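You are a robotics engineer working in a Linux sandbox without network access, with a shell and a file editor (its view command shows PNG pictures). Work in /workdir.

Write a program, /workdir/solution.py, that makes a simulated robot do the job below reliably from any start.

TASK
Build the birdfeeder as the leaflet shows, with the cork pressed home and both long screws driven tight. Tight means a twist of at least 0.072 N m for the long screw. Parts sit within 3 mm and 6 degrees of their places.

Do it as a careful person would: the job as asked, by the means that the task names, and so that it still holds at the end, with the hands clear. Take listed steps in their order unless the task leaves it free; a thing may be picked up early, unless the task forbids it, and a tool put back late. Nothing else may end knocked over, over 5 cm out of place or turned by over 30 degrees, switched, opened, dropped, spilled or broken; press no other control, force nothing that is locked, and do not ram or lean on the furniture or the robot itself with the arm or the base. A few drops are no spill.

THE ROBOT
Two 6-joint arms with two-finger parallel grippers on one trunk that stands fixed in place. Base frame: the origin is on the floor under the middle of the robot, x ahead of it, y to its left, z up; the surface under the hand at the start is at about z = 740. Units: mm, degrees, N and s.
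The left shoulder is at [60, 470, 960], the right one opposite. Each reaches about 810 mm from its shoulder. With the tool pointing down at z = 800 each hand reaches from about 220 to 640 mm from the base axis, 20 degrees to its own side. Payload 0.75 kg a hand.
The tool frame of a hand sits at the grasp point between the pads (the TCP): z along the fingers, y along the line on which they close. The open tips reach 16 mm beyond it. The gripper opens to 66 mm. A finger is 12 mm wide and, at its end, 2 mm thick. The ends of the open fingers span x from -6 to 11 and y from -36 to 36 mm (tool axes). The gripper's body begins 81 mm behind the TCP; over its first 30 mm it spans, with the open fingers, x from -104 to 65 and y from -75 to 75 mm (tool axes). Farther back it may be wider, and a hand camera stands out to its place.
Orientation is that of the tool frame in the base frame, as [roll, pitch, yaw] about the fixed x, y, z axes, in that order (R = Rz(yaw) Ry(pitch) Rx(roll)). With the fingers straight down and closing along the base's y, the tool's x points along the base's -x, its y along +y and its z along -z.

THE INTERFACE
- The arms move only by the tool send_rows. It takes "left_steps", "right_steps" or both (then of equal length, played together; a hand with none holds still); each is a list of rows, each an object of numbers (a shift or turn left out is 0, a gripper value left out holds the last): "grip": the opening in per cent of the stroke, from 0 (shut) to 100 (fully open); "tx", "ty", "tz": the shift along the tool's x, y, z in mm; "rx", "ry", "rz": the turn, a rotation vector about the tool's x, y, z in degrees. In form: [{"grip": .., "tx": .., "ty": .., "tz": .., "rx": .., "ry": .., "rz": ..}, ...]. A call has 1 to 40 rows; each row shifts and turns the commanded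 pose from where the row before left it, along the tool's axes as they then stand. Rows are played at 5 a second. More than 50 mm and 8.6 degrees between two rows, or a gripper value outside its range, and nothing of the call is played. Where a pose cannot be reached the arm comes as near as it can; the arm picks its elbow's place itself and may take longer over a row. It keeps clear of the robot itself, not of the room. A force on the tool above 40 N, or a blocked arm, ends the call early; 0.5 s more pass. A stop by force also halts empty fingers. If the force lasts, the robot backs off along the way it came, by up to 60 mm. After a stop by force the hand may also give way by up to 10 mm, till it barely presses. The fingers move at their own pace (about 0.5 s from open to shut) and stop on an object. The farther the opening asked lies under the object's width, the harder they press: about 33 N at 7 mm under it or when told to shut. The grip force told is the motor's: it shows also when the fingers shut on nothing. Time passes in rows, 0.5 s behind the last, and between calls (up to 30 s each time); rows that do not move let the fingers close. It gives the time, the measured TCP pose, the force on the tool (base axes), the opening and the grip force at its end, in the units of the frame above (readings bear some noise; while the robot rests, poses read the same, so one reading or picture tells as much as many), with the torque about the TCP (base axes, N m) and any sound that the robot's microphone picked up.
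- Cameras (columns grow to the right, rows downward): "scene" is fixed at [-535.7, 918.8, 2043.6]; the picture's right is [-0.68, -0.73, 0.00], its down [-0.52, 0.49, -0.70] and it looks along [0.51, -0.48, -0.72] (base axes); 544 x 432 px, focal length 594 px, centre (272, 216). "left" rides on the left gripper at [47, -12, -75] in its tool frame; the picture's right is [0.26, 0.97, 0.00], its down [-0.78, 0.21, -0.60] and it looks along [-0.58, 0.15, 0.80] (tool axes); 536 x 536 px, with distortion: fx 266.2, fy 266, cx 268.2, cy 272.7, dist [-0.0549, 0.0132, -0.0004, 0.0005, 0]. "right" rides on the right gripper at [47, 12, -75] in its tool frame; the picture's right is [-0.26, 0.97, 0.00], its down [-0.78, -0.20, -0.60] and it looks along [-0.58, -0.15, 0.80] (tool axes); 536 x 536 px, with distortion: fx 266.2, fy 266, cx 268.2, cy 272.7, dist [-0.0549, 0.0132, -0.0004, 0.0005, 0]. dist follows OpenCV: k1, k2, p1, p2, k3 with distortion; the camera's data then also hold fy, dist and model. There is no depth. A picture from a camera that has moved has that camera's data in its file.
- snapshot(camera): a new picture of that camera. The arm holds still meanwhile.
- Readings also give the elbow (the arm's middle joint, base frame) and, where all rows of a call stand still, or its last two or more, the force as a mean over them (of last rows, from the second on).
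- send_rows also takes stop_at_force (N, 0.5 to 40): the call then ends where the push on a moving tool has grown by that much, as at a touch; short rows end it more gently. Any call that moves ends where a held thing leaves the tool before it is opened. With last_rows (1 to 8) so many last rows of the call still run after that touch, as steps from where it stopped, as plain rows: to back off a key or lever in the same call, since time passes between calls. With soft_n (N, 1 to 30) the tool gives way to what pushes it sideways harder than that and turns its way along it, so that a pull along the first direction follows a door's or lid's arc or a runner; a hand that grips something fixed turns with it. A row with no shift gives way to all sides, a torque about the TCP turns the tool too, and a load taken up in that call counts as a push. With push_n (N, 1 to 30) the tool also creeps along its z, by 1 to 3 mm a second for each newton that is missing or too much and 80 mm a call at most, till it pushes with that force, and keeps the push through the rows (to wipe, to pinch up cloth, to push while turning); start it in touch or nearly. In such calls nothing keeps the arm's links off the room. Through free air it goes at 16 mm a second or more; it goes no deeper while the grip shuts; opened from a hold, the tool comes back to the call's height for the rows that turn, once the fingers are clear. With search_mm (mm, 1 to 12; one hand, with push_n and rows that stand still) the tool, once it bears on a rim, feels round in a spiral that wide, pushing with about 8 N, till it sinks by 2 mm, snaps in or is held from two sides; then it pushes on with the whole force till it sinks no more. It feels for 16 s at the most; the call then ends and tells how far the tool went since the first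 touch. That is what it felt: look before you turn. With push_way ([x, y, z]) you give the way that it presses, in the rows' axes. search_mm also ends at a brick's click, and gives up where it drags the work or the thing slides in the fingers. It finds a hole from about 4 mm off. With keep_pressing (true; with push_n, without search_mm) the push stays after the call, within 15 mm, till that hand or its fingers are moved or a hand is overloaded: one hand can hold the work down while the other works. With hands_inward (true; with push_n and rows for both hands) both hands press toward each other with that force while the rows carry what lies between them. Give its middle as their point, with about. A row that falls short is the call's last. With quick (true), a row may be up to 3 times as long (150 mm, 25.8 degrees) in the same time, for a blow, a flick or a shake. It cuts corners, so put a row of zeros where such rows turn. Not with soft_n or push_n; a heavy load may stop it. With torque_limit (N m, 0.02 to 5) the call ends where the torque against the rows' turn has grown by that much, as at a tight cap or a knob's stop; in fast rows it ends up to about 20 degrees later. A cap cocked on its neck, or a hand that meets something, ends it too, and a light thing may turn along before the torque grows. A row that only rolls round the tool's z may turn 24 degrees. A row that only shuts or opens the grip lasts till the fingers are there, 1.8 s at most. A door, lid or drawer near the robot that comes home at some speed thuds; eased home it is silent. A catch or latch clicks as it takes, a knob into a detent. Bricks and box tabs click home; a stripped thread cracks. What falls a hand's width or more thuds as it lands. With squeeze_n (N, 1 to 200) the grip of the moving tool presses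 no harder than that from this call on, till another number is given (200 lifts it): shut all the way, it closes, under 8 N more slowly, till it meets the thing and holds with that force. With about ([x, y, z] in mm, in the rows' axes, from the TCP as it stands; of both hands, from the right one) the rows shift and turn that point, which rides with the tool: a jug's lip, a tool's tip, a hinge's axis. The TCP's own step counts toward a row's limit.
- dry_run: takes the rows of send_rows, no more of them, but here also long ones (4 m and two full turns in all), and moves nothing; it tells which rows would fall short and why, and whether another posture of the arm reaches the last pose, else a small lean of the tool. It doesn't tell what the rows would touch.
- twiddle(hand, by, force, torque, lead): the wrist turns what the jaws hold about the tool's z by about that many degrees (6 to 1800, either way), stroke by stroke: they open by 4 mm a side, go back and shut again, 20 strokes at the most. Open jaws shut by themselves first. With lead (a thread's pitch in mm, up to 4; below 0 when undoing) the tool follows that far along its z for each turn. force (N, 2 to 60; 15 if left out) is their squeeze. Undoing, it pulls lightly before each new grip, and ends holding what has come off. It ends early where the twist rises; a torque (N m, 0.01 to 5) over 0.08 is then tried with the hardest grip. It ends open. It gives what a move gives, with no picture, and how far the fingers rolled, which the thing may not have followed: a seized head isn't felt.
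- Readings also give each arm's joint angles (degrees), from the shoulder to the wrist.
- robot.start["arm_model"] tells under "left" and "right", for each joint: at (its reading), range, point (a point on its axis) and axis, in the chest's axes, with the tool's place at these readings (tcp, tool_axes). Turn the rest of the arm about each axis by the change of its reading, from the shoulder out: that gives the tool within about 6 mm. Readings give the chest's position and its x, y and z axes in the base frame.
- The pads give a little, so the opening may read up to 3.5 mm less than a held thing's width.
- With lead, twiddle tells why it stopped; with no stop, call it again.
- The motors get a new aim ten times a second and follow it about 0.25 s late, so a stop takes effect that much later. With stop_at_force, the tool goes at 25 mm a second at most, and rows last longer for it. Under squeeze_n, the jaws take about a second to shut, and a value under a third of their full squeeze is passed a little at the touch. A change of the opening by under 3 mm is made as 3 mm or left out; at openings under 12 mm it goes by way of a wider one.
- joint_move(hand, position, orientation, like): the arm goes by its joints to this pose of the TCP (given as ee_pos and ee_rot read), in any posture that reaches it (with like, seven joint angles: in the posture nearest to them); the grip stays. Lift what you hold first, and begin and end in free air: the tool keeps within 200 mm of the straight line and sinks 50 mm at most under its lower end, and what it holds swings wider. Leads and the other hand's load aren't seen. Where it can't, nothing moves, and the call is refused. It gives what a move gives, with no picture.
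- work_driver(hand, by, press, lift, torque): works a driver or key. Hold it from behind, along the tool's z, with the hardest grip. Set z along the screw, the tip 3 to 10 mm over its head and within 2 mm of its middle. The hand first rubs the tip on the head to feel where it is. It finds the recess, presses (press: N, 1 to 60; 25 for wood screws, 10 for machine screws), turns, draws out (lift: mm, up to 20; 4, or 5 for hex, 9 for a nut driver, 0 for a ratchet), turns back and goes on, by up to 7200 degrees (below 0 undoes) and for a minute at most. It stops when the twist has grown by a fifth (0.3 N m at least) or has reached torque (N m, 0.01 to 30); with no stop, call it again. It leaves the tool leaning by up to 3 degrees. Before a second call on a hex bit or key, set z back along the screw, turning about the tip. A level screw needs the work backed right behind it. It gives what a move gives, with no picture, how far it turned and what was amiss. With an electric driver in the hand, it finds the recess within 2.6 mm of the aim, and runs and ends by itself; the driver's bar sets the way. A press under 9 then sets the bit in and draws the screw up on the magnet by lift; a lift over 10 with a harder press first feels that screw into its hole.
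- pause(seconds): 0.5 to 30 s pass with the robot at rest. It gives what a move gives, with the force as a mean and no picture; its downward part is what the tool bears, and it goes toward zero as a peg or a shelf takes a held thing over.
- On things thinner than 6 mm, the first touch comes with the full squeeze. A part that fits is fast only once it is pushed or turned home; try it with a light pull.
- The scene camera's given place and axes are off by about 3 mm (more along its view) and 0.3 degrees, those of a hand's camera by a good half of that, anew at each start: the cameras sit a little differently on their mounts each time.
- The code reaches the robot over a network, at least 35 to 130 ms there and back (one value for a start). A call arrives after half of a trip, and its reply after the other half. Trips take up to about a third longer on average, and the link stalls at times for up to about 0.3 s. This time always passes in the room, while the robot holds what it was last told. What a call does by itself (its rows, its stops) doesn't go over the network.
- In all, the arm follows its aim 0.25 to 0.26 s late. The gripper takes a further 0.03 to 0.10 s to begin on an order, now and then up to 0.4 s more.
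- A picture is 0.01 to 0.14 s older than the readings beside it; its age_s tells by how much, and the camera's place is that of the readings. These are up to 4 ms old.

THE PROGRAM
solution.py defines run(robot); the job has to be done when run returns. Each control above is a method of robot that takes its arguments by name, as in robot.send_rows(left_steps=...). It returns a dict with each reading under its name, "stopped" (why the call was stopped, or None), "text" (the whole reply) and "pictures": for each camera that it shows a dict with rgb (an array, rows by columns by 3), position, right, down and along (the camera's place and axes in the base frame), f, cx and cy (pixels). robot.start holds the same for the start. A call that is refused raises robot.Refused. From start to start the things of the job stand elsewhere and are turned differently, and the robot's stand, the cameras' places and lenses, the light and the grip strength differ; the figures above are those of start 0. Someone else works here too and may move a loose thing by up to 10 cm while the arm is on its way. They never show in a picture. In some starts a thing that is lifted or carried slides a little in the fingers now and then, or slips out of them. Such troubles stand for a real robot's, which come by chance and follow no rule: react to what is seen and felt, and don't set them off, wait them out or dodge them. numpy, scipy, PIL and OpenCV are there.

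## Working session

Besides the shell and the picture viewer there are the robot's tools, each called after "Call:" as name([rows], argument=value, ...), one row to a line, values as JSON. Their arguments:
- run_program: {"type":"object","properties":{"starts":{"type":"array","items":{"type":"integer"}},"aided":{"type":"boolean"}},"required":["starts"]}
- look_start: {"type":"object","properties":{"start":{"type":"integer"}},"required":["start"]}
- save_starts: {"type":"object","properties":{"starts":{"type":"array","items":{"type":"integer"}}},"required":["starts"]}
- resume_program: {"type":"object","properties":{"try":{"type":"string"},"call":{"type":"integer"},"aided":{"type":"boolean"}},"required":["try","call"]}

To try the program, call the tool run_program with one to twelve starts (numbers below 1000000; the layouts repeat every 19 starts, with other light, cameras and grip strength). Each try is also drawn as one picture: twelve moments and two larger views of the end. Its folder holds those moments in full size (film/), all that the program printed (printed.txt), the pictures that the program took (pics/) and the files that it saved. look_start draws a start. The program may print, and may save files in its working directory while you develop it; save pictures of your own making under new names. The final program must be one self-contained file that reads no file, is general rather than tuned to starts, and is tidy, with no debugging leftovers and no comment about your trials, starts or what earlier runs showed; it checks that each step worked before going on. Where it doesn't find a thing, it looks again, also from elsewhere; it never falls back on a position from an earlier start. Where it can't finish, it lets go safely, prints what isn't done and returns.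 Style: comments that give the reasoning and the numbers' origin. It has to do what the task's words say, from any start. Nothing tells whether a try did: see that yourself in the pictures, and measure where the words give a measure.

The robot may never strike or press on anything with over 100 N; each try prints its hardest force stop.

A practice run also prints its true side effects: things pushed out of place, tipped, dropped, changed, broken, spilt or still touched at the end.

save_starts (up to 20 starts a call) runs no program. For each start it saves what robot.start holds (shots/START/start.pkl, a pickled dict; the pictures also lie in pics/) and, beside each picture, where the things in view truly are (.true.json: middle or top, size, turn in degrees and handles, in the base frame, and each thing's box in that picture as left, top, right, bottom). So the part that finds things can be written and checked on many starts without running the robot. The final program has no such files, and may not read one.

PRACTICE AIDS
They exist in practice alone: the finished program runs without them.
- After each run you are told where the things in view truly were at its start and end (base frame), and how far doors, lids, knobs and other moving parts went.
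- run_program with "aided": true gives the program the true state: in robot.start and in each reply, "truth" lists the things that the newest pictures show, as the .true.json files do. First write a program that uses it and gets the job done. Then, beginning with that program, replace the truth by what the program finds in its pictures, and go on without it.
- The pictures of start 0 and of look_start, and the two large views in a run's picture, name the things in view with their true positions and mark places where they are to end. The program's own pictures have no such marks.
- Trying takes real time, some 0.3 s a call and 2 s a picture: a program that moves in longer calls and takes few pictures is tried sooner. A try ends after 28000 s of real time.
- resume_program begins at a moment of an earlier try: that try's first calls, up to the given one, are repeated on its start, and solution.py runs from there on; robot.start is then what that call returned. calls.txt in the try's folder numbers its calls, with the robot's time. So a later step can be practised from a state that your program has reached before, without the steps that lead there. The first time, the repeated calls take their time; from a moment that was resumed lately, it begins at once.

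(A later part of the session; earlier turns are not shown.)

```bash
cd /workdir && echo '{"troubles":3,"stop":"the pane"}' > tmp/cfg.json; cat src/k_plan.py
```

```text
# ----------------------------------------------------------------------------
# Plans: which hand takes a thing by which grasp, so that it can also put it in its place.
# ----------------------------------------------------------------------------
HOVER = 22.0   # mm over the entry at which a carried part is first measured
LOOK = 55.0    # mm farther back than just clear, from where a thing is first looked at


class Grasp:
    """T: the tool in the thing's frame; the fingers meet it at the point, `beyond` mm behind their ends.
    size: its width there. depth: how far the fingers must draw back to be clear of it. A flat thing
    that is taken askew is held by two edges only: that does for setting it aside, not for seating it."""

    def __init__(self, point, yaw, pitch, roll, size, opening, depth, cost=0.0, beyond=0.0, round_=False):
        self.contact = TIP - beyond * EZ
        self.T = pose(point, facing(yaw, pitch, roll)) @ pose(-self.contact)
        self.size, self.opening, self.depth = size, opening, depth / math.cos(pitch * DEG)
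        self.cost = cost + (pitch / 28) ** 2 + (roll / (16 if round_ else 6)) ** 2
        self.rough = abs(roll) > 6 and not round_

    def holds(self, hand):
        """The opening reads up to 3.5 mm less than a held thing's width. A stop by force may halt the fingers at
        just that width, so they must also press with half of their 33 N."""
        return max(self.size - (12 if self.rough else 4.5), 0.6) < hand.width < self.size + 3 and hand.squeeze > 16


@functools.lru_cache(None)
def grasps(kind, odd=0):
    """The usual grasps lie on a grid of hand angles. For tight places there are as many odd ones as asked for,
    drawn from between its lines, with the fingers less wide open. The fingers' ends are 10 mm wide, so a
    pitched hand is raised by 5 mm times the pitch's sine."""
    random = np.random.default_rng(odd)

    def both(*values):
        return sorted({s * value for value in values for s in SIGNS})

    def each(*choices):
        """Lists stand for ranges, tuples for alternatives."""
        if not odd:
            return itertools.product(*choices)
        return zip(*(random.uniform(c[0], c[-1], odd) if isinstance(c, list) else random.choice(c, odd) for c in choices))

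    def sin(degrees):
        return abs(math.sin(degrees * DEG))

    around, spare = both(*range(0, 181, 30)), [0, 6] if odd else [0]
    if kind is BASE:
        return ([Grasp((x, s * 71, 18.5 + 5 * sin(pitch)), yaw, pitch, 0, 8, 22, 18)
                 for x, s, yaw, pitch in each(both(0, 45), SIGNS, (0, 180), both(0, 15, 30))]
                + [Grasp((s * 106, y, 18.5 + 5 * sin(pitch)), yaw, pitch, 0, 8, 22, 18)
                   for y, s, yaw, pitch in each(both(30), SIGNS, (90, 270), both(0, 15, 30))])
    if kind is WEDGE:
        # Rolled by over 12 degrees, the upper finger would meet the slope and ride up on it.
        return [Grasp((x, 0, max(7.3, 2 + (27.5 - less / 2) * sin(roll)) + 5 * sin(pitch)), yaw, pitch, roll, 40, 52 - less, 34,
                      cost=abs(x) / 10)
                for x, yaw, pitch, roll, less in each(both(0, 32), (0, 180), both(0, 10, 20, 30, 40), both(0, 4, 8, 12), spare)]
    if kind is PERCH:
        # The lower finger must stay off the table, which leaves less of it beyond the perch's axis.
        return [Grasp((x, 0, 0), yaw, pitch, roll, 12, opening, 18, cost=max(2 - beyond, 0) ** 2 + abs(x) / 30,
                      beyond=beyond, round_=True)
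                for x, yaw, pitch, roll in each(both(75 if odd else 0), (0, 180), both(0, 12, 24), both(0, 8, 16, 24, 32))
                for opening in [max(24 - abs(roll) / 3.5, 17)]
                for beyond in [min(3.5, 5.3 - (opening / 2 + 1.5) * sin(roll) - 5 * sin(pitch))]]
    if kind is GABLE:
        return [Grasp((0, 0, 76), yaw, pitch, roll, 18, 36 - less, 33)
                for yaw, pitch, roll, less in each((90, 270), both(0, 10, 20, 30), both(0, 5), spare)]
    if kind is PANE:
        return [Grasp((0, 0, 50), yaw, pitch, 0, 3, 20, 27) for yaw, pitch in each((0, 180), both(0, 15, 30))]
    if kind is ROOF:
        return [Grasp((0, 0, 32 + 5 * sin(pitch)), yaw, pitch, roll, 44, 58 - less, 19)
                for yaw, pitch, roll, less in each((0, 180), both(0, 12, 24, 34), both(0, 4), spare)]
    if kind is CORK:
        # A hand that leans far to reach it has to get past its axis, or the pads squeeze it out.
        return [Grasp((0, 0, 13.5 + 5 * sin(pitch)), yaw, pitch, roll, 34, 49 - less, 19, beyond=max(abs(pitch) - 36, 0) / 4)
                for yaw, pitch, roll, less in each(around, both(0, 12, 24, 36, 45), both(10 if odd else 0), spare)]
    if kind is HANGER:
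        # By the ring's faces; or by its rim, which lets the hand lean across the hanger as well.
        return ([Grasp((0, 0, 39.5 + 5 * sin(pitch)), yaw, pitch, 0, 4.8, 22, 31)
                 for yaw, pitch in each((0, 180), both(0, 12, 24, 36, 45))]
                + [Grasp((0, 0, 49.7), yaw, pitch, roll, 25, 40 - less, 28, cost=3, round_=True,
                         beyond=min(7, 9.5 - (21.5 - less / 2) * sin(roll)))
                   for yaw, pitch, roll, less in each((90, 270), both(12, 24, 36, 45), both(20 if odd else 0), spare)])
    if kind is SCREW:
        # From the side, under the head, so that the pads hold the shaft itself; and with the camera on the
        # lower side, since from above a finger hides the shaft.
        return [Grasp((0, 0, 108), yaw, pitch * s, 0, 4, 24, 22, cost=8 * (s < 0) - 2, beyond=7)
                for yaw, pitch, s in each(around, [40, 55], SIGNS)]
    # The driver, by its pads; from right behind, unless only a leaning hand can draw it out.
    return [Grasp((0, 0, 138 + abs(pitch) / 3), yaw, pitch, 0, 42, 64, 90, cost=abs(pitch) / 4)
            for pitch, yaw in each([0] if not odd else both(16), (-90, 90))]


def likenesses(kind):
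    """The turns of a thing that make no difference to it."""
    if kind is PERCH:
        return [pose(axes=turn(EZ, yaw) @ turn(EX, roll)) for yaw in (0, 180) for roll in range(-32, 33, 8)]
    return [flat(0, 0, 0, yaw) for yaw in range(0, 360, max(kind.symmetry, 30))]


# Seats leave half a millimetre of play and the arms scatter by more, so a part goes in as by hand: tilted
# and off to one side, one corner first, which then slides to the seat's wall and leads the rest. The
# arm's springiness keeps the forces at a few newtons.
# For each kind: its long axis, the height below which it is safely in, and its poses over the seat as
# (shift along, shift across at the low end and at the high end, height of each end, roll in degrees).
STROKES = {
    WEDGE: (EX, 3.8, ((3, 2.5, 2.5, 12, 19, 3), (3, 2.5, 2.5, 5.5, 12.5, 3), (-3, 2.5, 2.5, 5.5, 12.5, 3),
                      (-2, 2.5, 2.5, 2, 2, 3), (-1, -3, -3, 2, 2, 3), (0, 0, 0, 0, 0, 0))),
    PERCH: (EX, 5.0, ((3.5, 0, 0, 13, 22, 0), (3.5, 0, 0, 4, 13, 0), (-3.5, 0, 0, 4, 13, 0), (-2, 0, 0, 1, 2, 0),
                      (0, 0, 0, 0, 0, 0))),
    GABLE: (EY, 3.0, ((3, 2.5, 2.5, 12, 19.5, 3), (3, 2.5, 2.5, 6, 13.5, 3), (3, -3, -3, 5.5, 13, 3),
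                      (-3, -1, -1, 5, 12.5, 1.5), (-2, 0, 0, 2, 4, 0), (0, 0, 0, -2, -2, 0))),
    # A gable leans outward under a tenth of a newton and falls back by itself. So each end of a pane is
    # lowered clear of its gable, pushed against the face beside the groove, and swept sideways till the
    # groove falls onto it. The first end pushes its gable 7 mm out of the way to let the second down.
    PANE: (EX, 63.0, ((9, 3.5, 3.5, 78, 92, 0), (9, 3.5, 3.5, 63, 80, 0), (2, 3.5, 3.5, 63, 80, 0), (2, -3.5, 0, 63, 80, 0),
                      (-8, 0, 4, 62, 79, 0), (-8, 0, 4, 60, 62, 0), (-1, 0, 4, 60, 61, 0), (-1, 0, -4, 60, 60, 0),
                      (0, 0, 0, 57, 57, 0))),
}


@functools.lru_cache(None)
def stroke(kind, sign):
    """The part's poses in its seat's frame; the sign tells which end goes first."""
    axis, _, rows = STROKES[kind]
    along, across, length = sign * axis, np.cross(EZ, axis), 2 * kind.shape.half @ axis
    poses = []
    for shift, low_y, high_y, low_z, high_z, roll in rows:
        low, high = across * low_y + EZ * low_z, across * high_y + EZ * high_z
        axes = turn(np.cross(along, high - low), 1 / DEG / length) @ turn(np.cross(across, EZ), roll)
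        poses.append(pose(shift * along + (low + high) / 2, axes))
    return poses


class Goal:
    """Where a thing is let go: `short` mm over the pose T, after it has come down by `entry`.
    seat: that place in the base's frame, if it is one of the feeder's. kept: a tool is not let go there."""

    def __init__(self, T, entry, seat=None, likeness=np.eye(4), short=0.0, cost=0.0, kept=False):
        self.T, self.entry, self.seat, self.likeness, self.short = T, entry, seat, likeness, short
        self.cost, self.kept = cost, kept


def strain(hand, T):
    """A cost for a stretched arm, which sags, and for a wrist near straight or far rolled, which swings."""
    span = np.linalg.norm(T[:3, 3] - WRIST * T[:3, 2] - hand.shoulder)
    q = hand.joints_for(T) if span < REACH + 5 else None
    if q is None:
        return math.inf
    return (max(span - 550, 0) / 30) ** 2 + (max(30 - q[4], 0) / 12) ** 2 + (max(abs(q[3]) - 60, 0) / 30) ** 2


def lift_of(thing):
    """The first move with a thing: up, right out of the feeder if it sticks in that, and outward too if it
    lies at the stand's edge."""
    kind, lift = thing.kind, thing.kind.lift
    if isinstance(thing.parent, Thing) and thing.parent.kind is BASE:
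        lift = max(SEATS[kind][0][2, 3] + kind.entry + 10 - thing.T[2, 3], 25)
    return lift * EZ + max(195 - thing.pose()[0, 3], 0) * EX


class Planner:
    """For one hand, in the room as it is; the other arm will make way."""

    def __init__(self, bench, hand, thing):
        self.hand, self.thing, self.memory = hand, thing, {}
        self.before, self.after = bench.space(hand, postures=[]), bench.space(hand, [thing], postures=[])

    def crowding(self, space, legs):
        """legs: (tool pose or None, opening, load)."""
        cost = 0.0
        for T, width, load in legs:
            q = None if T is None else self.hand.joints_for(T)
            cost += math.inf if q is None else space.crowding(q, width, load)
            if cost == math.inf:
                break
        return cost

    def taking(self, grasp):
        if grasp not in self.memory:
            hand, T = self.hand, self.thing.pose() @ grasp.T
            cost = self.crowding(self.before, [(T, grasp.opening, ())] + [
                (hand.standoff(T, grasp.depth + more), width, ())
                for more, width in ((0, grasp.opening), (LOOK / 2, (grasp.opening + OPENING) / 2), (LOOK, OPENING))])
            if cost < math.inf:
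                lifted = shifted(T, lift_of(self.thing))
                cost += self.crowding(self.after, [(lifted, grasp.size, ())]) + max(strain(hand, lifted) - strain(hand, T), 0)
            self.memory[grasp] = cost
        return self.memory[grasp]

    def candidates(self, odd, limit):
        """(Cost, grasp) for the grasps within reach; of the odd ones only the 25 that take the thing best."""
        costs = [(grasp.cost + strain(self.hand, self.thing.pose() @ grasp.T), grasp) for grasp in grasps(self.thing.kind, odd)]
        costs = sorted((option for option in costs if option[0] < limit), key=lambda option: option[0])
        if not odd:
            return costs
        kept = []
        for cost, grasp in costs:
            if cost < limit and cost + self.taking(grasp) < limit:
                kept = sorted(kept + [(cost, grasp)], key=lambda option: option[0] + self.taking(option[1]))[:25]
                limit = kept[-1][0] + self.taking(kept[-1][1]) if len(kept) == 25 else limit
        return kept

    def placing(self, grasp, held, goal):
        # A thing that is already held, and lower than was meant, has to go somewhere: it may drop 3 mm.
        T = shifted(goal.T @ held, (goal.short + 3 * (self.hand.held is self.thing)) * EZ)
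        key = (np.rint(T[:3] * (20, 20, 20, 1)) + 0.0).tobytes()
        if key not in self.memory:
            opening, load = min(grasp.opening, grasp.size + 10), [(self.thing.shape, inv(held))]
            legs = [(T, opening, ()), (shifted(goal.T @ held, (goal.entry + HOVER) * EZ), grasp.size, load)]
            if not goal.kept:
                legs.append((self.hand.standoff(T, grasp.depth + 10), opening, ()))
            self.memory[key] = self.crowding(self.after, legs)
            if goal.seat is not None and self.thing.kind in STROKES:
                start, tool = goal.T @ inv(goal.likeness), goal.likeness @ held
                self.memory[key] += min(max(strain(self.hand, start @ move @ tool) for move in stroke(self.thing.kind, sign))
                                        for sign in SIGNS) / 2
        return self.memory[key]


def plan(bench, thing, goals, limit):
    """The hand, grasp and goal of least cost, or None. A thing that is held already keeps its grasp. The
    odd grasps come in where the usual ones cost over 10, and ten times as many where none takes the thing."""
    holder = thing.parent if thing.parent in bench.hands else None
    planners, best = [Planner(bench, hand, thing) for hand in ([holder] if holder else bench.hands)], None
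    for odd in (0, 2000, 20000):
        options = []
        for planner in planners:
            hand = planner.hand
            for cost, grasp in [(0, hand.grasp)] if holder else planner.candidates(odd, limit):
                held = inv(thing.T) if holder else grasp.T
                for goal in goals:
                    if goal.seat is None or not grasp.rough:
                        hover = shifted(goal.T @ held, (goal.entry + HOVER) * EZ)
                        swing = angle_between(hover[:3, 0], (thing.pose() @ held)[:3, 0]) / 400
                        options.append((cost + goal.cost + strain(hand, hover) + swing, planner, grasp, held, goal))
        for cost, planner, grasp, held, goal in sorted(options, key=lambda option: option[0]):
            if cost >= limit:
                break
            cost += 0 if holder else planner.taking(grasp)
            if cost < limit:
                cost += planner.placing(grasp, held, goal)
            if cost < limit:
                best, limit = (planner.hand, grasp, goal), cost
        if holder or limit <= 10 or odd and options:
            break
    if best: note('plan', thing.kind.name, best[0].name, 'cost', float(limit), 'grasp', tw(inv(DOWN_T) @ best[1].T)[3:], 'odd' * (best[1] not in grasps(thing.kind, 0)), 'goal', best[2].T[:3, 3], yaw_of(best[2].T), best[2].short)  # DEV
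    return best


def watch_points(bench, watcher, thing, T, anchor, postures=None):
    """(The doubt in mm that it leaves, joint angles), best first, for each place from which a hand's camera
    shows a thing at the pose T against the anchor that it goes into. If the other hand holds the thing,
    that one will take up the postures, and its own picture counts too."""
    hand = bench.other(watcher)
    space = bench.space(watcher, postures=postures)
    tool = T @ inv(thing.T) if postures else hand.pose()
    others = [(t.shape, t.pose()) for t in bench.things
              if t is not thing and t is not anchor and np.linalg.norm((t.pose() - T)[:2, 3]) < 280]
    subjects = [(thing.shape, T), (anchor.shape, anchor.pose())]
    # What counts is the end that goes in. But of a screw in its hole only the head shows, at a known height.
    sunk = thing.kind is SCREW and not postures
    corners = apply(T, thing.shape.corners)
    heights = corners[:, 2] * (-1 if sunk else 1)
    foot = corners[heights < heights.min() + 7]
    moves = np.vstack([np.c_[np.eye(3), -skew(point)] * [[1], [1], [0.5]] for point in foot]) / math.sqrt(len(foot))

    def information(point, gripper):
        back, doubt = inv(point.pose()), 0
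        for (shape, at), other in zip(subjects, subjects[::-1]):
            rows = point.visible(shape, back @ at, [(s, back @ To) for s, To in others + gripper + [other]], stride=3)
            weight = np.diag((spread((5, 5, 0.1), 0.01) if sunk and shape is thing.shape else spread(5, 5)) ** -2.0)
            if len(rows) > 3:
                edges = Edges(point.lens, rows, back @ at, 3 * shape.step)
                # Some 0.4 of the edges in sight are found, and too few make no match.
                weight = weight + edges.J.T @ (edges.weights(0.4)[:, None] * edges.J) * (4 * 0.4 * edges.share.sum() > FEWEST)
            doubt = doubt + adjoint(at) @ np.linalg.inv(weight) @ adjoint(at).T
        return np.linalg.inv(doubt)

    own = information(Viewpoint(hand, postures[0], hand.width), []) if postures else 0
    point, camera = Viewpoint(watcher, watcher.q, OPENING), watcher.camera_on_hand()
    # The picture is freest some 12 degrees above its middle.
    sight = camera[:3, :3] @ (0, -math.sin(12 * DEG), math.cos(12 * DEG))
    candidates = [watcher.q] + [
        watcher.joints_for(pose(foot.mean(0) + 10 * EZ, facing(yaw, pitch)) @ pose(-distance * sight - camera[:3, 3]), margin=8)
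        for yaw, pitch, distance in itertools.product(range(0, 360, 30), (15, 33, 50), (145, 175) if sunk else (180, 250, 320))]
    rated = []
    for point.q in candidates:
        if point.q is not None and point.q[4] > 15 and space.room(point.q, OPENING, enough=30) >= (30 if postures else BERTH):
            doubt = moves @ np.linalg.inv(own + information(point, [(hand.gripper(), tool)])) @ moves.T
            effort = 1 + np.abs(point.q - watcher.q).max() / 1000 + 0.15 * (point.q is not watcher.q)
            rated.append(((math.sqrt(np.trace(doubt)) + 0.15) * effort, point.q))
    note('watch', watcher.name, len(rated), np.sort([r[0] for r in rated])[:3])  # DEV
    return sorted(rated, key=lambda rating: rating[0])
```

```bash
cd /workdir && cat src/i_find.py src/j_survey.py
```

```text
# ----------------------------------------------------------------------------
# Finding things. Edges and colours of several views are laid on level planes over the table: at a
# thing's own height the views agree. Its pattern is then slid and turned over these planes.
# ----------------------------------------------------------------------------
CELL, STOREY = 3.0, 4.0   # mm between the cells, and between the planes


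@functools.lru_cache(None)
def pattern(kind, rest):
    """In a resting pose: points of the level edges seen from above with their tangents, points inside the
    thing, and points around it."""
    shape, T, random = kind.shape, kind.rests[rest], np.random.default_rng(0)
    eye = apply(inv(T), (0, 0, 5000))
    rows = shape.edges(eye)
    rows = rows[~shape.hides(eye, rows[:, :3] + unit(eye) + 0.2 * (rows[:, 6:9] + rows[:, 9:12]))]
    points, tangents = apply(T, rows[:, :3]), rows[:, 3:6] @ T[:3, :3].T
    level = random.permutation(np.flatnonzero(np.abs(tangents[:, 2]) < 0.5))[:110]
    cloud = shape.middle + (shape.half + 12) * random.uniform(-1, 1, (40000, 3))
    placed = apply(T, cloud)
    placed[:, 2] = np.rint(placed[:, 2] / (2 * STOREY)) * 2 * STOREY
    depth = np.where(placed[:, 2] > 0, shape.distance(apply(inv(T), placed)), np.inf)
    return points[level], tangents[level], placed[depth < -1.2][:30], placed[(depth > 7) & (depth < 12)][:30]


class Chart:
    """The evidence of some views for things whose middle lies between the corners low and high. What the
    known solids cover counts as unseen, so that nothing is found twice."""

    def __init__(self, views, low, high, known=(), reach=125.0, blur=2.0):
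        self.views, self.blur, self.rim = views, blur, int(reach / CELL)
        self.low = np.array(low, float)
        self.size = 4 * ((np.array(high) - self.low) // (4 * CELL)).astype(int) + 4
        self.corner, self.extent = self.low - self.rim * CELL, self.size + 2 * self.rim
        self.cameras, self.free, self.memory, rows = [view.pose() for view in views], [], {}, []
        for view, T in zip(views, self.cameras):
            blocked = view.blocked.copy()
            for shape, at in known:
                for prism in shape.prisms:
                    points = apply(inv(T) @ at, prism.corners)
                    if points[:, 2].max() > 10:
                        view.cover(blocked, points)
            self.free.append(1 - blocked)
            pixel, ray, onward, clear = view.edgels
            ray, onward = ray @ T[:3, :3].T, onward @ T[:3, :3].T
            use = (ray[:, 2] < -0.25) & (blocked[pixel] == 0)
            run = ray[use, :2] / -ray[use, 2:]
            step = onward[use, :2] / -onward[use, 2:] - run
            angle, length = 2 * np.arctan2(step[:, 1], step[:, 0]), np.linalg.norm(step, axis=1) * clear[use]
            rows.append(np.float32(np.c_[np.tile(T[:3, 3], (len(run), 1)), run, length * np.cos(angle), length * np.sin(angle)]))
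        self.edgels = np.vstack(rows)

    @staticmethod
    def trust(drop, run):
        """The weight of a sight that runs so far sideways for each millimetre that it drops."""
        return (drop > 20) * np.minimum(330 / np.maximum(drop, 20), 1.2) ** 2 / (1 + (run ** 2).sum(1)) ** 1.5

    def lay_out(self, images, z):
        """The weighted sum of an image for each view over a plane. Every fourth cell is projected."""
        if ('sights', z) not in self.memory:
            coarse = -(-self.extent // 4)
            grid = self.corner + CELL * (4 * np.stack(np.indices(coarse), -1).reshape(-1, 2) + 1.5)
            self.memory['sights', z] = sights = []
            for view, T in zip(self.views, self.cameras):
                drop, points = T[2, 3] - TABLE - z, apply(inv(T), np.c_[grid, np.full(len(grid), TABLE + z)])
                weight = self.trust(drop, (grid - T[:2, 3]) / max(drop, 20)) * (points[:, 2] > 10)
                sights.append([part.astype(np.float32).reshape(*coarse, -1) for part in (view.lens.project(points), weight)])
        total = 0
        for image, free, sight in zip(images, self.free, self.memory['sights', z]):
            pixels, weight = (cv2.resize(part, None, fx=4, fy=4) for part in sight)
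            total = total + weight * cv2.remap(np.float32(image * free), pixels, None, cv2.INTER_LINEAR)
        return total[:self.extent[0], :self.extent[1]]

    def plane(self, name, z):
        """'seen': the sum of the views' weights. 'edges': two planes, for the cosine and the sine of twice
        an edge's heading, in which clutter cancels. Any other name: the share of that colour."""
        if (name, z) in self.memory:
            return self.memory[name, z]
        if name == 'seen':
            plane = self.lay_out([1] * len(self.views), z) + 0.12
        elif name == 'edges':
            eye, run, drop = self.edgels[:, :2], self.edgels[:, 3:5], self.edgels[:, 2] - TABLE - z
            cell = np.rint((eye + run * drop[:, None] - self.corner) / CELL).astype(int)
            inside = ((cell >= 0) & (cell < self.extent)).all(1)
            weight = (self.trust(drop, run) * drop)[inside] * 2.5 * self.blur / CELL ** 2
            sums = [np.bincount(cell[inside] @ (self.extent[1], 1), weight * part, self.extent.prod())
                    for part in self.edgels[inside, 5:].T]
            plane = np.array([cv2.GaussianBlur(part.reshape(self.extent), (0, 0), self.blur / CELL) for part in sums])
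            plane /= self.plane('seen', 2 * STOREY * round(z / (2 * STOREY)))
            plane = (plane / np.sqrt(0.3 + (plane ** 2).sum(0))).astype(np.float32)
        else:
            plane = self.lay_out([view.colours[name] for view in self.views], z) / 255 / self.plane('seen', z)
        self.memory[name, z] = plane
        return plane

    def scores(self, kind, rest, yaw):
        def add(total, plane, point, share):
            i, j = np.clip(np.rint(point[:2] / CELL).astype(int), -self.rim, self.rim) + self.rim
            cv2.scaleAdd(plane[i:i + self.size[0], j:j + self.size[1]], share, total, total)

        points, tangents, inside, around = (p @ turn(EZ, yaw).T for p in pattern(kind, rest))
        edge, colour = np.zeros((2, *self.size), np.float32)
        for point, tangent in zip(points, tangents):
            angle = 2 * math.atan2(tangent[1], tangent[0])
            for plane, share in zip(self.plane('edges', STOREY * round(point[2] / STOREY)), (math.cos(angle), math.sin(angle))):
                add(edge, plane, point, share / len(points))
        for cloud, share in ((inside, 1), (around, -0.5)):
            for point in cloud:
                add(colour, self.plane(kind.colour, point[2]), point, share / len(cloud))
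        return np.maximum(edge, 0) * np.maximum(colour, 0)

    def places(self, kind, count, yaws=(0, 180)):
        """The likeliest poses, best first, with their scores. The yaw goes in steps of 5 mm at the thing's ends."""
        yaws = np.arange(yaws[0], min(yaws[0] + kind.symmetry, yaws[1]), min(15, 300 / kind.shape.half[:2].max()))
        tries = list(itertools.product(range(len(kind.rests)), yaws))
        best, which = np.zeros(self.size, np.float32), np.zeros(self.size, int)
        for k, (rest, yaw) in enumerate(tries):
            score = self.scores(kind, rest, yaw)
            which[score > best] = k
            best = np.maximum(best, score)
        peaks = np.argwhere((best == cv2.dilate(best, np.ones((9, 9)))) & (best > 0.005))
        found = []
        for peak in peaks[np.argsort(-best[tuple(peaks.T)])][:count]:
            rest, yaw = tries[which[tuple(peak)]]
            found.append((flat(*self.low + CELL * peak, TABLE, yaw) @ kind.rests[rest], best[tuple(peak)]))
        return found


# ----------------------------------------------------------------------------
# The survey: views from above, which calibrate the arms on the base and cover the table.
# ----------------------------------------------------------------------------
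LOW, HIGH = (170, -500), (750, 590)   # the corners of the table's part that is within reach
CELLS = np.array([(x, y, TABLE + 15.0) for x in range(LOW[0] + 10, HIGH[0], 25) for y in range(LOW[1], HIGH[1], 25)])
# Large and plain things first: each hides its own edges from the search for the next.
STOCK = ((LEAFLET, 1), (ROOF, 1), (DRIVER, 1), (DRIVER_BLOCK, 1), (SCREW_BLOCK, 1), (PERCH_RACK, 1), (GABLE, 2), (WEDGE, 1),
         (PANE_RACK, 1), (PERCH, 2), (CORK, 1), (HANGER, 1))


def lying(kind, mm, degrees):
    """The deviations of a thing that rests on the table; a round one has no yaw to be unsure of."""
    return spread((mm, mm, 0.2), (0.1, 0.1, degrees if kind.symmetry > 15 else 0.1))


class Survey:
    def __init__(self, bench):
        self.bench, self.views, self.base = bench, [], None
        self.misses = []   # the places at which a thing has been missed
        self.seen = np.zeros(len(CELLS))
        self.outlooks = {hand: self.draw_outlooks(hand) for hand in bench.hands}

    def draw_outlooks(self, hand):
        """Viewpoints drawn at random high over the hand's side: joints, how well each cell shows, camera."""
        space, random, found = Space(hand, UNSEEN), np.random.default_rng(1), []
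        point = Viewpoint(hand, hand.q, OPENING)
        while len(found) < 400:
            x, y, z, yaw, pitch, roll = random.uniform((200, -20, 1010, -130, -25, -20), (560, 560, 1090, 130, 35, 20))
            point.q = hand.joints_for(pose((x, y * hand.side, z), facing(yaw, pitch, roll)), margin=12)
            if point.q is not None and point.q[4] > 25 and abs(point.q[3]) < 70 and space.room(point.q, OPENING) >= BERTH:
                found.append((point.q, self.quality(point), point.pose()))
        return found

    @staticmethod
    def quality(point):
        """For each cell: 1 where a millimetre of it covers 0.6 pixels or more."""
        T = point.pose()
        sight = CELLS - T[:3, 3]
        density = point.lens.focal[0] ** 2 * -sight[:, 2] / np.linalg.norm(sight, axis=1) ** 3
        return np.minimum(density / 0.6 ** 2, 1) * point.shows(apply(inv(T), CELLS))

    def view_from(self, hand, merit):
        """Takes a picture from the outlook of most merit for the way there. None is used twice."""
        outlooks = self.outlooks[hand]
        outlooks.sort(key=lambda outlook: merit(*outlook) / (1 + np.abs(outlook[0] - hand.q).max() / 250))
        q = outlooks.pop()[0]
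        self.bench.make_way(hand, [q])
        self.bench.travel(hand, q, OPENING)
        self.views.append(self.bench.snap(hand))
        self.seen += self.quality(self.views[-1])
        return self.views[-1]

    def calibrate(self, hand):
        """Four views of the base from unlike postures. Till then the camera may be 6 degrees off, so the
        base is searched for in each picture anew. A sharp camera gives it a support of 0.7."""
        point, postures, supports = Viewpoint(hand, hand.q, OPENING), [], []
        middle = np.linalg.norm(CELLS[:, :2] - (460, 20), axis=1) < 200

        def merit(q, cells, camera):
            if self.base is None:
                return np.minimum(cells, np.maximum(1.2 - self.seen, 0.1))[middle].sum()
            points = apply(inv(camera) @ self.base.T, BASE.shape.wire[::20])
            unlike = min([80] + [np.linalg.norm((q - p) * (1, 1, 1, 1.5, 1.5, 0.5)) for p in postures])
            return point.shows(points).mean() ** 3 / np.linalg.norm(points.mean(0)) * unlike

        for _ in range(9):
            support = self.sight_base(self.view_from(hand, merit))
            if support:
                postures.append(hand.q)
                supports.append(support)
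            if len(postures) == 4:
                hand.clarity = min(np.median(supports) / 0.7, 1.0)
                return
        raise Trouble(f'the {hand.name} camera did not find the base')

    def sight_base(self, view):
        """The support for the base in the view, or 0. Wrong fits stay under 0.4; a blurred right one has 0.45."""
        centre, span = (np.array([460, 20]), 200) if self.base is None else (self.base.T[:2, 3], 110)
        for T, _ in Chart([view], centre - span, centre + span, blur=4).places(BASE, 2):
            guess, doubt = inv(view.pose()) @ T, np.diag(spread(20, 5) ** 2)
            match = view.match(BASE.shape, guess, doubt, search=12)
            if match and match.support > 0.42 and match.length > 500:
                if self.base is None:
                    self.base = self.bench.add(BASE, T, lying(BASE, 30, 10))
                elif np.linalg.norm((T - self.base.T)[:2, 3]) > 45:
                    self.base.put(None, T, lying(BASE, 30, 10))
                turned = abs(wrap(yaw_of(T) - yaw_of(self.base.T))) > 90
                return match.support * (self.bench.absorb([view], self.base, match.T @ flat(0, 0, 0, 180 * turned)) > 0)
        return 0

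    def cover(self, hand, wanted, worth):
        """More views while one brings that many cells nearer to what is wanted of each."""
        def gain(q, cells, camera):
            return np.minimum(cells, np.maximum(wanted - self.seen, 0)).sum()

        while max(gain(*outlook) for outlook in self.outlooks[hand]) > worth:
            view = self.view_from(hand, gain)
            if self.base.parent is None and not self.base.lost:
                self.bench.absorb([view], self.base)

    def examine(self, kind, T, thing=None):
        """The support that the four best views give to a thing near that pose, and the pose that they fit."""
        sights = []
        for view in self.views:
            expected, screens = inv(view.pose()) @ T, self.bench.screens(view, thing)[:-1]
            rows = view.visible(kind.shape, expected, screens, stride=4)
            if len(rows) > 3:
                sights.append((Edges(view.lens, rows, expected, 4 * kind.shape.step).share.sum(), view, expected, screens))
        shown, due, twist = 1e-6, 100.0, np.zeros(6)
        for _, view, expected, screens in sorted(sights, key=lambda sight: -sight[0])[:4]:
            match = view.match(kind.shape, expected, np.diag(spread((4, 4, 1.5), (0.4, 0.4, 3)) ** 2), screens)
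            if match:
                shown, due = shown + match.length, due + match.length / max(match.support, 1e-3)
                twist += match.length * to_twist(inv(expected) @ match.T)
        return shown / due, T @ from_twist(twist / shown * (1, 1, 0, 0, 0, 1))

    def rested(self, kind, T):
        """Views from above hardly tell a perch's height, but its place does: along a slot of the rack it lies in that."""
        for rack in self.bench.of(PERCH_RACK) if kind is PERCH else []:
            x, y = apply(inv(rack.pose()), T[:3, 3])[:2]
            if abs(x) < 70 and abs(abs(y) - SLOT) < 12 and abs(wrap(yaw_of(T) - yaw_of(rack.pose()), 180)) < 8:
                return rack.pose() @ flat(x, math.copysign(SLOT, y), 0) @ kind.rests[1]
        return flat(*T[:2, 3], TABLE, yaw_of(T)) @ kind.rests[0]

    def fits_in(self, kind, T):
        """No two things share a place, but for a driver's shaft and the hole in its block."""
        drivers = self.bench.of(DRIVER) if kind is DRIVER_BLOCK else []
        if drivers and np.abs(np.abs(apply(inv(T), drivers[0].pose()[:3, 3])[:2]) - (41.5, 0)).max() > 12:
            return False
        return all(gap(kind.shape, T, thing.shape, thing.pose(), 0) > -3.5
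                   for thing in self.bench.things if not thing.missing() and thing not in drivers)

    def find(self, kind, count, low=LOW, high=HIGH, lead=1.0):
        """Up to that many poses of things of the kind that are not known yet, each with `lead` times the
        merit of the best rival."""
        known = [(thing.shape, thing.pose()) for thing in self.bench.things if not thing.missing()]
        if kind is LEAFLET:
            places = Chart(self.views, (600, -100), (900, 450), known, reach=220).places(kind, 12, (-125, -55))
        else:
            places = Chart(self.views, low, high, known).places(kind, 12)
        turns = (0, 180) if kind is GABLE else (0,)
        # Any pale board's edge scores up to 0.18 as a perch.
        faint, rated = 0.21 if kind is PERCH else 0.04, []
        for T, score in places:
            # A clear favourite needs no rivals; the leaflet's long edge leaves it free to slide.
            sure = sum(support > 1.5 * kind.least for _, support, _ in rated) >= count
            if score < faint or sure and score < (0.8 if kind is LEAFLET else 0.9) * places[count - 1][1]:
                break
            support, T = max((self.examine(kind, self.rested(kind, T) @ flat(0, 0, 0, yaw)) for yaw in turns), key=lambda fit: fit[0])
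            T = self.rested(kind, T)
            if support > kind.least * (0.75 if score > 0.4 else 1) and self.fits_in(kind, T):
                rated.append((score * support ** 2, support, T))
                note('find', kind.name, score, support, T[:3, 3], yaw_of(T))  # DEV
        found = []
        for merit, _, T in sorted(rated, key=lambda rating: -rating[0]):
            if all(gap(kind.shape, T, kind.shape, other, 0) >= 0 and np.linalg.norm((T - other)[:3, 3]) > 10 for _, other in found):
                found.append((merit, T))
        rival = found[count][0] if len(found) > count else 0
        return [T for merit, T in found[:count] if merit >= lead * rival]

    def fill(self, holder):
        """Racks and blocks tell where their contents stand; the close look before a grasp confirms it."""
        add = self.bench.add
        if holder.kind is PANE_RACK:
            for s in SIGNS:
                add(PANE, pose((0, s * 30, 7.8)), spread((2, 0.5, 0.3), (1, 0.1, 0.3)), holder)
        elif holder.kind is SCREW_BLOCK:
            for s in SIGNS:
                add(SCREW, pose((s * 25, 0, 6)), spread(0.4, (0.25, 0.25, 0.1)), holder)
        elif holder.kind is DRIVER_BLOCK:
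            driver, = self.bench.of(DRIVER)
            x = math.copysign(41.5, apply(inv(holder.T), driver.T[:3, 3])[0])
            driver.put(holder, pose((x, 0, 6)), spread(1, (0.7, 0.7, 3)))
            add(HAND_DRIVER, pose((-x, 0, 0)), spread(1, 1), holder)

    def list_stock(self, lead=1.0):
        """Adds what the views show of the things still missing; returns the names of the rest."""
        bench = self.bench
        for kind, count in STOCK:
            if len(bench.of(kind)) < count and (kind is not DRIVER_BLOCK or bench.of(DRIVER)):
                for T in self.find(kind, count - len(bench.of(kind)), lead=lead):
                    self.fill(bench.add(kind, T, lying(kind, 3, 2)))
        return [kind.name for kind, count in STOCK if len(bench.of(kind)) < count]

    def take_stock(self):
        """Finds everything; while something is missing or in doubt the table is covered more densely."""
        bench = self.bench
        bench.park(bench.right)
        for wanted, lead in ((1.8, 1.8), (3.0, 1.4), (4.2, 1.0)):
            for hand in bench.hands:
                if wanted < 2:
                    self.calibrate(hand)
                self.cover(hand, wanted * (CELLS[:, 1] > (0 if hand is bench.left else -np.inf)), 25)
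                bench.park(hand)
            missing = self.list_stock(lead)
            if not missing:
                bench.unseen, self.views = [], []
                return
        raise Trouble('not found: ' + ', '.join(missing))

    def spot(self, thing, false, low, high):
        """Whether the views show a lost thing where it was, unless that place is false, or else on the table within
        the bounds. A thing that left the fingers was last in the air, where chance gives it a support of 0.25."""
        last, thing.lost = thing.pose(), False
        support, T = self.examine(thing.kind, last, thing)
        note('still', thing.kind.name, support)  # DEV
        if support > max(1.2 * thing.kind.least, 0.34 * (thing.parent is None)) and not false:
            thing.T = thing.T @ inv(last) @ T
            self.bench.belief.loosen(thing.block, lying(thing.kind, 2, 2))
            return True
        thing.lost = True
        for T in self.find(thing.kind, 1 + false, low, high):
            if not false or np.linalg.norm((T - last)[:2, 3]) > 25:
                thing.put(None, T, lying(thing.kind, 3, 2))
                thing.lost = False
                return True
        return False

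    def find_again(self, thing):
        """Looks for a thing that did not show where it was thought to be: there and around first, then everywhere.
        Missed three times at one place on the table, it is taken for a false find."""
        last, bench = thing.pose()[:2, 3], self.bench
        self.misses.append(last)
        false = thing.parent is None and thing is not self.base and sum(np.linalg.norm(last - at) < 15 for at in self.misses) == 3
        self.views, self.seen = [], np.zeros(len(CELLS))
        for reach, wanted in ((170, 1.8), (300, 2.5), (1200, 3.0)):
            near = np.abs(CELLS[:, :2] - last).max(1) < reach
            for hand in sorted(bench.hands, key=lambda hand: -hand.side * last[1]):
                if hand.held is None:
                    self.cover(hand, wanted * near, 0.08 * min(near.sum(), 300))
            if self.spot(thing, false, np.maximum(last - reach, LOW), np.minimum(last + reach, HIGH)):
                if np.linalg.norm(thing.pose()[:2, 3] - last) < 8:
                    # It was there all along, so in this light its edges show poorly from near by.
                    thing.least = min(thing.least, max(0.65 * thing.kind.least, 0.18))
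                return
        raise Trouble(f'the {thing.kind.name} is lost')
```

Call:
run_program(starts=[234,227])

```text
start 234: the program ran to its end; ended at 466 s after 193 calls; force stops 0; side effects: none; picture: runs/069_start234/film.png
truly, at the start (base frame, mm): feeder base middle [438.0, -23.0, 754.0], turned -90.0 degrees; seed wedge middle [247.0, 4.0, 756.0], turned -106.0 degrees; feeder gable middle [499.0, 350.0, 790.0], turned -83.0 degrees; clear pane middle [460.0, 215.0, 782.0], turned -90.0 degrees; feeder perch middle [394.0, 224.0, 746.0], turned -95.0 degrees; feeder gable middle [273.0, 407.0, 790.0], turned -118.0 degrees; clear pane middle [520.0, 215.0, 782.0], turned -90.0 degrees; feeder perch middle [349.0, 240.0, 756.0], turned -90.0 degrees; green feeder roof middle [333.0, -361.0, 761.0], turned -113.0 degrees; feeder hanger middle [708.0, -209.0, 771.0], turned 23.0 degrees; filler cork middle [390.0, -194.0, 752.0], turned 177.0 degrees; long screw middle [530.0, -210.0, 812.0], turned -90.0 degrees; long screw middle [530.0, -260.0, 812.0], turned -90.0 degrees; electric cross screwdriver middle [529.0, -383.0, 899.0], turned -90.0 degrees; way bar (green end pushed in: it drives in; red: o middle [524.0, -383.0, 848.0], slid to 5.0 (shut -5.0, open 5.0); leaflet middle [675.0, 122.0, 873.0], turned -86.0 degrees
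truly, at the end (base frame, mm): feeder base middle [344.0, -9.0, 754.0], turned -92.0 degrees; seed wedge middle [344.0, -10.0, 772.0], turned -92.0 degrees; feeder gable middle [347.0, 66.0, 806.0], turned -92.0 degrees; clear pane middle [460.0, 215.0, 782.0], turned -90.0 degrees; feeder perch middle [251.0, -8.0, 756.0], turned -92.0 degrees; feeder gable middle [343.0, -85.0, 806.0], turned 89.0 degrees; clear pane middle [520.0, 215.0, 782.0], turned -90.0 degrees; feeder perch middle [438.0, -13.0, 756.0], turned -92.0 degrees; green feeder roof middle [333.0, -361.0, 761.0], turned -113.0 degrees; feeder hanger middle [708.0, -209.0, 771.0], turned 23.0 degrees; filler cork middle [390.0, -194.0, 752.0], turned 177.0 degrees; long screw middle [530.0, -210.0, 812.0], turned -90.0 degrees; long screw middle [530.0, -260.0, 812.0], turned -90.0 degrees; electric cross screwdriver middle [529.0, -383.0, 899.0], turned -90.0 degrees; cross screwdriver middle [530.0, -466.0, 841.0], turned -90.0 degrees; leaflet middle [675.0, 122.0, 873.0], turned -86.0 degrees
truly, parts that move: way bar (green end pushed in: it drives in; red: o slides from -5 (shut) to 5 (open) mm: 5 at the start, 5 to 5 on the way, 5 at the end; electric cross screwdriver shaft turns from 0 (shut) to 360 (open) degrees: 0 at the start, 0 to 0 on the way, 0 at the end
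stopped by cfg
calls 193 sim 466 real 477 cpu 58 MB 384

start 227: the program ran to its end; ended at 496 s after 195 calls; force stops 0; side effects: none; picture: runs/069_start227/film.png
truly, at the start (base frame, mm): feeder base middle [429.0, 10.0, 754.0], turned -114.0 degrees; seed wedge middle [245.0, 53.0, 756.0], turned -87.0 degrees; feeder gable middle [395.0, 445.0, 790.0], turned -56.0 degrees; clear pane middle [410.0, 265.0, 782.0], turned -90.0 degrees; feeder perch middle [205.0, 301.0, 746.0], turned -86.0 degrees; feeder gable middle [281.0, 486.0, 790.0], turned -95.0 degrees; clear pane middle [470.0, 265.0, 782.0], turned -90.0 degrees; feeder perch middle [333.0, 305.0, 746.0], turned -91.0 degrees; green feeder roof middle [266.0, -302.0, 761.0], turned -102.0 degrees; feeder hanger middle [416.0, -241.0, 771.0], turned -95.0 degrees; filler cork middle [245.0, -129.0, 752.0], turned -18.0 degrees; long screw middle [480.0, -160.0, 812.0], turned -90.0 degrees; long screw middle [480.0, -210.0, 812.0], turned -90.0 degrees; electric cross screwdriver middle [479.0, -333.0, 899.0], turned -90.0 degrees; cross screwdriver middle [480.0, -416.0, 841.0], turned -90.0 degrees
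truly, at the end (base frame, mm): feeder base middle [339.0, 37.0, 754.0], turned -90.0 degrees; seed wedge middle [338.0, 38.0, 772.0], turned 90.0 degrees; feeder gable middle [339.0, 112.0, 806.0], turned -89.0 degrees; clear pane middle [410.0, 265.0, 782.0], turned -90.0 degrees; feeder perch middle [245.0, 35.0, 756.0], turned -90.0 degrees; feeder gable middle [340.0, -38.0, 806.0], turned 91.0 degrees; clear pane middle [470.0, 265.0, 782.0], turned -90.0 degrees; feeder perch middle [433.0, 37.0, 756.0], turned -90.0 degrees; green feeder roof middle [266.0, -302.0, 761.0], turned -102.0 degrees; feeder hanger middle [416.0, -241.0, 771.0], turned -95.0 degrees; filler cork middle [245.0, -129.0, 752.0], turned -18.0 degrees; long screw middle [480.0, -160.0, 812.0], turned -90.0 degrees; long screw middle [480.0, -210.0, 812.0], turned -90.0 degrees; electric cross screwdriver middle [479.0, -333.0, 899.0], turned -90.0 degrees; cross screwdriver middle [480.0, -416.0, 841.0], turned -90.0 degrees; leaflet middle [742.0, 105.0, 873.0], turned -90.0 degrees
truly, parts that move: electric cross screwdriver shaft turns from 0 (shut) to 360 (open) degrees: 0 at the start, 0 to 0 on the way, 0 at the end; way bar (green end pushed in: it drives in; red: o slides from -5 (shut) to 5 (open) mm: 5 at the start, 5 to 5 on the way, 5 at the end
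stopped by cfg
calls 195 sim 496 real 475 cpu 57 MB 385
```

```bash
cd /workdir && grep -n "gable" runs/069_start234/notes.txt | sed -n 1,200p | tail -45 | cut -c1-200; ls runs/069_start234/*.pk; cat dev/gf2.py; cat dev/ov.py | head -50
```

```text
11: 36  100 find gable 0.26238033 0.61 [270. 409.6 740. ] -118.05
12: 36  100 find gable 0.23535493 0.59 [496.2 352.7 740. ] -83.29
126:135  334 ===== the gable
127:135  334 plan gable left cost 0.32 grasp [ 0. 0. 90.]  goal [342.  71.3 756. ] -90.74 0
128:138  342   see l gable  248 [-0.82 -0.7 -0.44 0.  -0.02 -0.11]
129:138  342   slide gable 153 61 [0. 6. 0. 0. 0. 0.]
131:140  345   see l gable  216 [-0.01 -0.04 -0.04 0.02 0.01 -0.03]
132:140  345   slide gable 121 37 [ -0. -74. -0.  0.  0.  0.]
136:142  350 grip gable 17.40 [-0.35 -0.79 0.91 0.05 -0.01 0.12]
137:144  353   see l gable  152 [ 0.92 -0.51 0.41 0.22 -0.81 0.26]
140:149  373   see lr gable MOVED 323 > 562 [-0.24 -0.67 -4.21 -0.4  0.17 -0.03]
143:152  376   see lr gable  551 [-0.46 0.1  0.04 0.08 0.27 -0.04]
148:156  384   see lr gable  496 [-0.04 0.04 0.02 0.03 0.02 -0.03]
152:162  391   see lr gable  634 [ 0.11 0.43 0.11 0.08 -0.06 0.1 ]
153:162  391 seated? gable [0.2 0.46 0.19] [ 0.1  0.45 0.13 0.06 -0.05 0.1 ]
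154:162  391 seated? gable [0.2 0.46 0.19] [ 0.1  0.45 0.13 0.06 -0.05 0.1 ]
155:162  391 ===== the gable
156:162  391 plan gable left cost 2.96 grasp [ 19.6 27.2 -86.4]  goal [340.3 -80.9 756. ] 88.69 0
157:166  403   see l gable  346 [-0.49 -0.64 -0.1  0.04 0.05 -0.02]
158:166  403   slide gable 253 105 [-0. -6. -0. 0. 0. 0.]
160:168  407   see l gable  490 [ 0.15 0.06 0.08 -0.02 -0.02 0.02]
161:168  407   slide gable 287 58 [-0. -6. -0. 0. 0. 0.]
165:170  412 grip gable 17.40 [-1.05 -0.07 0.86 -0.16 -0.1 -0.01]
166:172  415   see l gable  301 [-3.84 0.4  0.13 -0.05 3.2 -2.21]
169:179  445   see lr gable  567 [ 0.03 0.16 0.05 0.1  0.  -0.02]
172:183  451   see lr gable  563 [ 0.09 0.04 0.01 0.02 -0.04 -0.01]
177:187  459   see lr gable MOVED 184 > 517 [-0.73 1.78 0.13 1.26 0.49 -0.48]
181:193  466   see lr gable  592 [-0.07 0.12 0.31 0.16 -0.2  0.17]
182:193  466 seated? gable [0.19 0.15 0.5 ] [-0.07 0.11 0.34 0.16 -0.18 0.16]
183:193  466 seated? gable [0.19 0.15 0.5 ] [-0.07 0.11 0.34 0.16 -0.18 0.16]
runs/069_start234/ck109.pk
runs/069_start234/ck135.pk
runs/069_start234/ck162.pk
runs/069_start234/ck193.pk
runs/069_start234/ck36.pk
runs/069_start234/ck63.pk
runs/069_start234/ck77.pk
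runs/069_start234/fits.pk
runs/069_start234/log.pk
exec(open('/workdir/dev/sv.py').read())
from fake import Fake
import collections
b=Bench(Fake(globals(),0)); FLIP=flat(0,0,0,180); res=[]
by=collections.defaultdict(list)
for run,m,nm,w,T,sc in pickle.load(open('/workdir/tmp/gf.pk','rb')):
    d=np.linalg.norm(T[:3,3]+T[:3,2]*100)
    if (w>60 and 120<d<175) or 25<w<45: by[run].append((m,nm,w,T))
rng=np.random.default_rng(0)
for run,items in by.items():
    L=load('/workdir/runs/'+run)
    for m,nm,w,T in items:
        p=unpack(L[m][2])['pictures'][nm]; h=getattr(b,nm); h.lens=Lens(p); v=View(h,p,h.q,w); row=[]
        for belief in (T,T@FLIP):
            sd=spread((2,2,1),(0.4,0.4,1.5))
            fit=v.match(GABLE.shape,belief@from_twist(rng.standard_normal(6)*sd*0.5),np.diag(sd**2))
            tot=0
            for sign,yaw in ((-1,0),(1,180)):
                TT=fit.T@flat(0,0,0,yaw); rows=v.visible(GABLE.shape,TT)
                tot+=sign*v.evidence(GABLE,TT,rows[(rows[:,0]>2.9)&(np.abs(np.abs(rows[:,1])-GROOVE_Y)<2.4)])
            row.append(tot)
        res.append((w>60,*row,run,m))
for far in (True,False):
    A=np.array([r[1:3] for r in res if r[0]==far])
    print('far' if far else 'near',len(A),'right belief (want<0)',np.round(np.percentile(A[:,0],[50,95,99,100])),'wrong belief (want>0)',np.round(np.percentile(A[:,1],[0,1,5,50])))
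print([ (r[3],r[4],round(r[2])) for r in res if r[2]<5])
"python dev/ov.py RUN n1,n2 [zoom] [names] -> tmp/a.png: fitted edges over the pictures, cropped to the last thing fitted"
exec(open('/workdir/dev/sv.py').read())
run=glob.glob('/workdir/runs/'+sys.argv[1]+'*')[0]; L=load(run); F=[]
with open(run+'/fits.pk','rb') as f:
    while True:
        try: F.append(pickle.load(f))
        except EOFError: break
first=int(open(run+'/notes.txt').readline().split()[0]) if L[0][2]['t']>0 else 0
K={k.name:k for k in globals().values() if isinstance(k,Kind)}
size=int(sys.argv[3]) if len(sys.argv)>3 else 700
both=len(sys.argv)>4
from fake import Fake
b=Bench(Fake(globals(),0)); ims=[]
for n in map(int,sys.argv[2].split(',')):
    (nm,p),=unpack(L[n-first][2])['pictures'].items(); h=getattr(b,nm); h.lens=Lens(p)
    v=View(h,p,h.q,66); v.blocked[:]=0
    fits=[(K[k].shape,T if T is not None else E) for m,k,E,T in F if m==n]
    px=v.lens.project(apply(fits[-1][1],fits[-1][0].corners)) if fits else np.array([[0,0],[536,536.]])
    c=(px.min(0)+px.max(0))/2; r=min(max(np.ptp(px,axis=0).max()/2+25,60),268); c=np.clip(c,r,536-r); sc=size/(2*r)
    M=np.array([[-sc,0,size/2+sc*c[0]],[0,-sc,size/2+sc*c[1]]])
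    raw=cv2.warpAffine(np.asarray(p['rgb'])[:,:,::-1],M,(size,size),flags=cv2.INTER_CUBIC)
    g=np.percentile(raw,97); raw=(np.clip(raw/max(g,60),0,1)**.7*255).astype(np.uint8); im=raw.copy()
    for i,(sh,T) in enumerate(fits):
        rows=v.visible(sh,T,[f for j,f in enumerate(fits) if j!=i])
        for u,w in v.lens.project(apply(T,rows[:,:3]))@M[:,:2].T+M[:,2]:
            cv2.circle(im,(int(round(u)),int(round(w))),1,[(0,255,255),(255,255,0),(0,255,0),(255,0,255)][(len(fits)-1-i)%4],-1)
    cv2.putText(im,f'{n} {nm}',(3,16),0,.6,(0,255,255)); ims+=[raw,im] if both else [im]
sheet(ims,min(len(ims),max(1,1500//size)),'/workdir/tmp/a.png')
```

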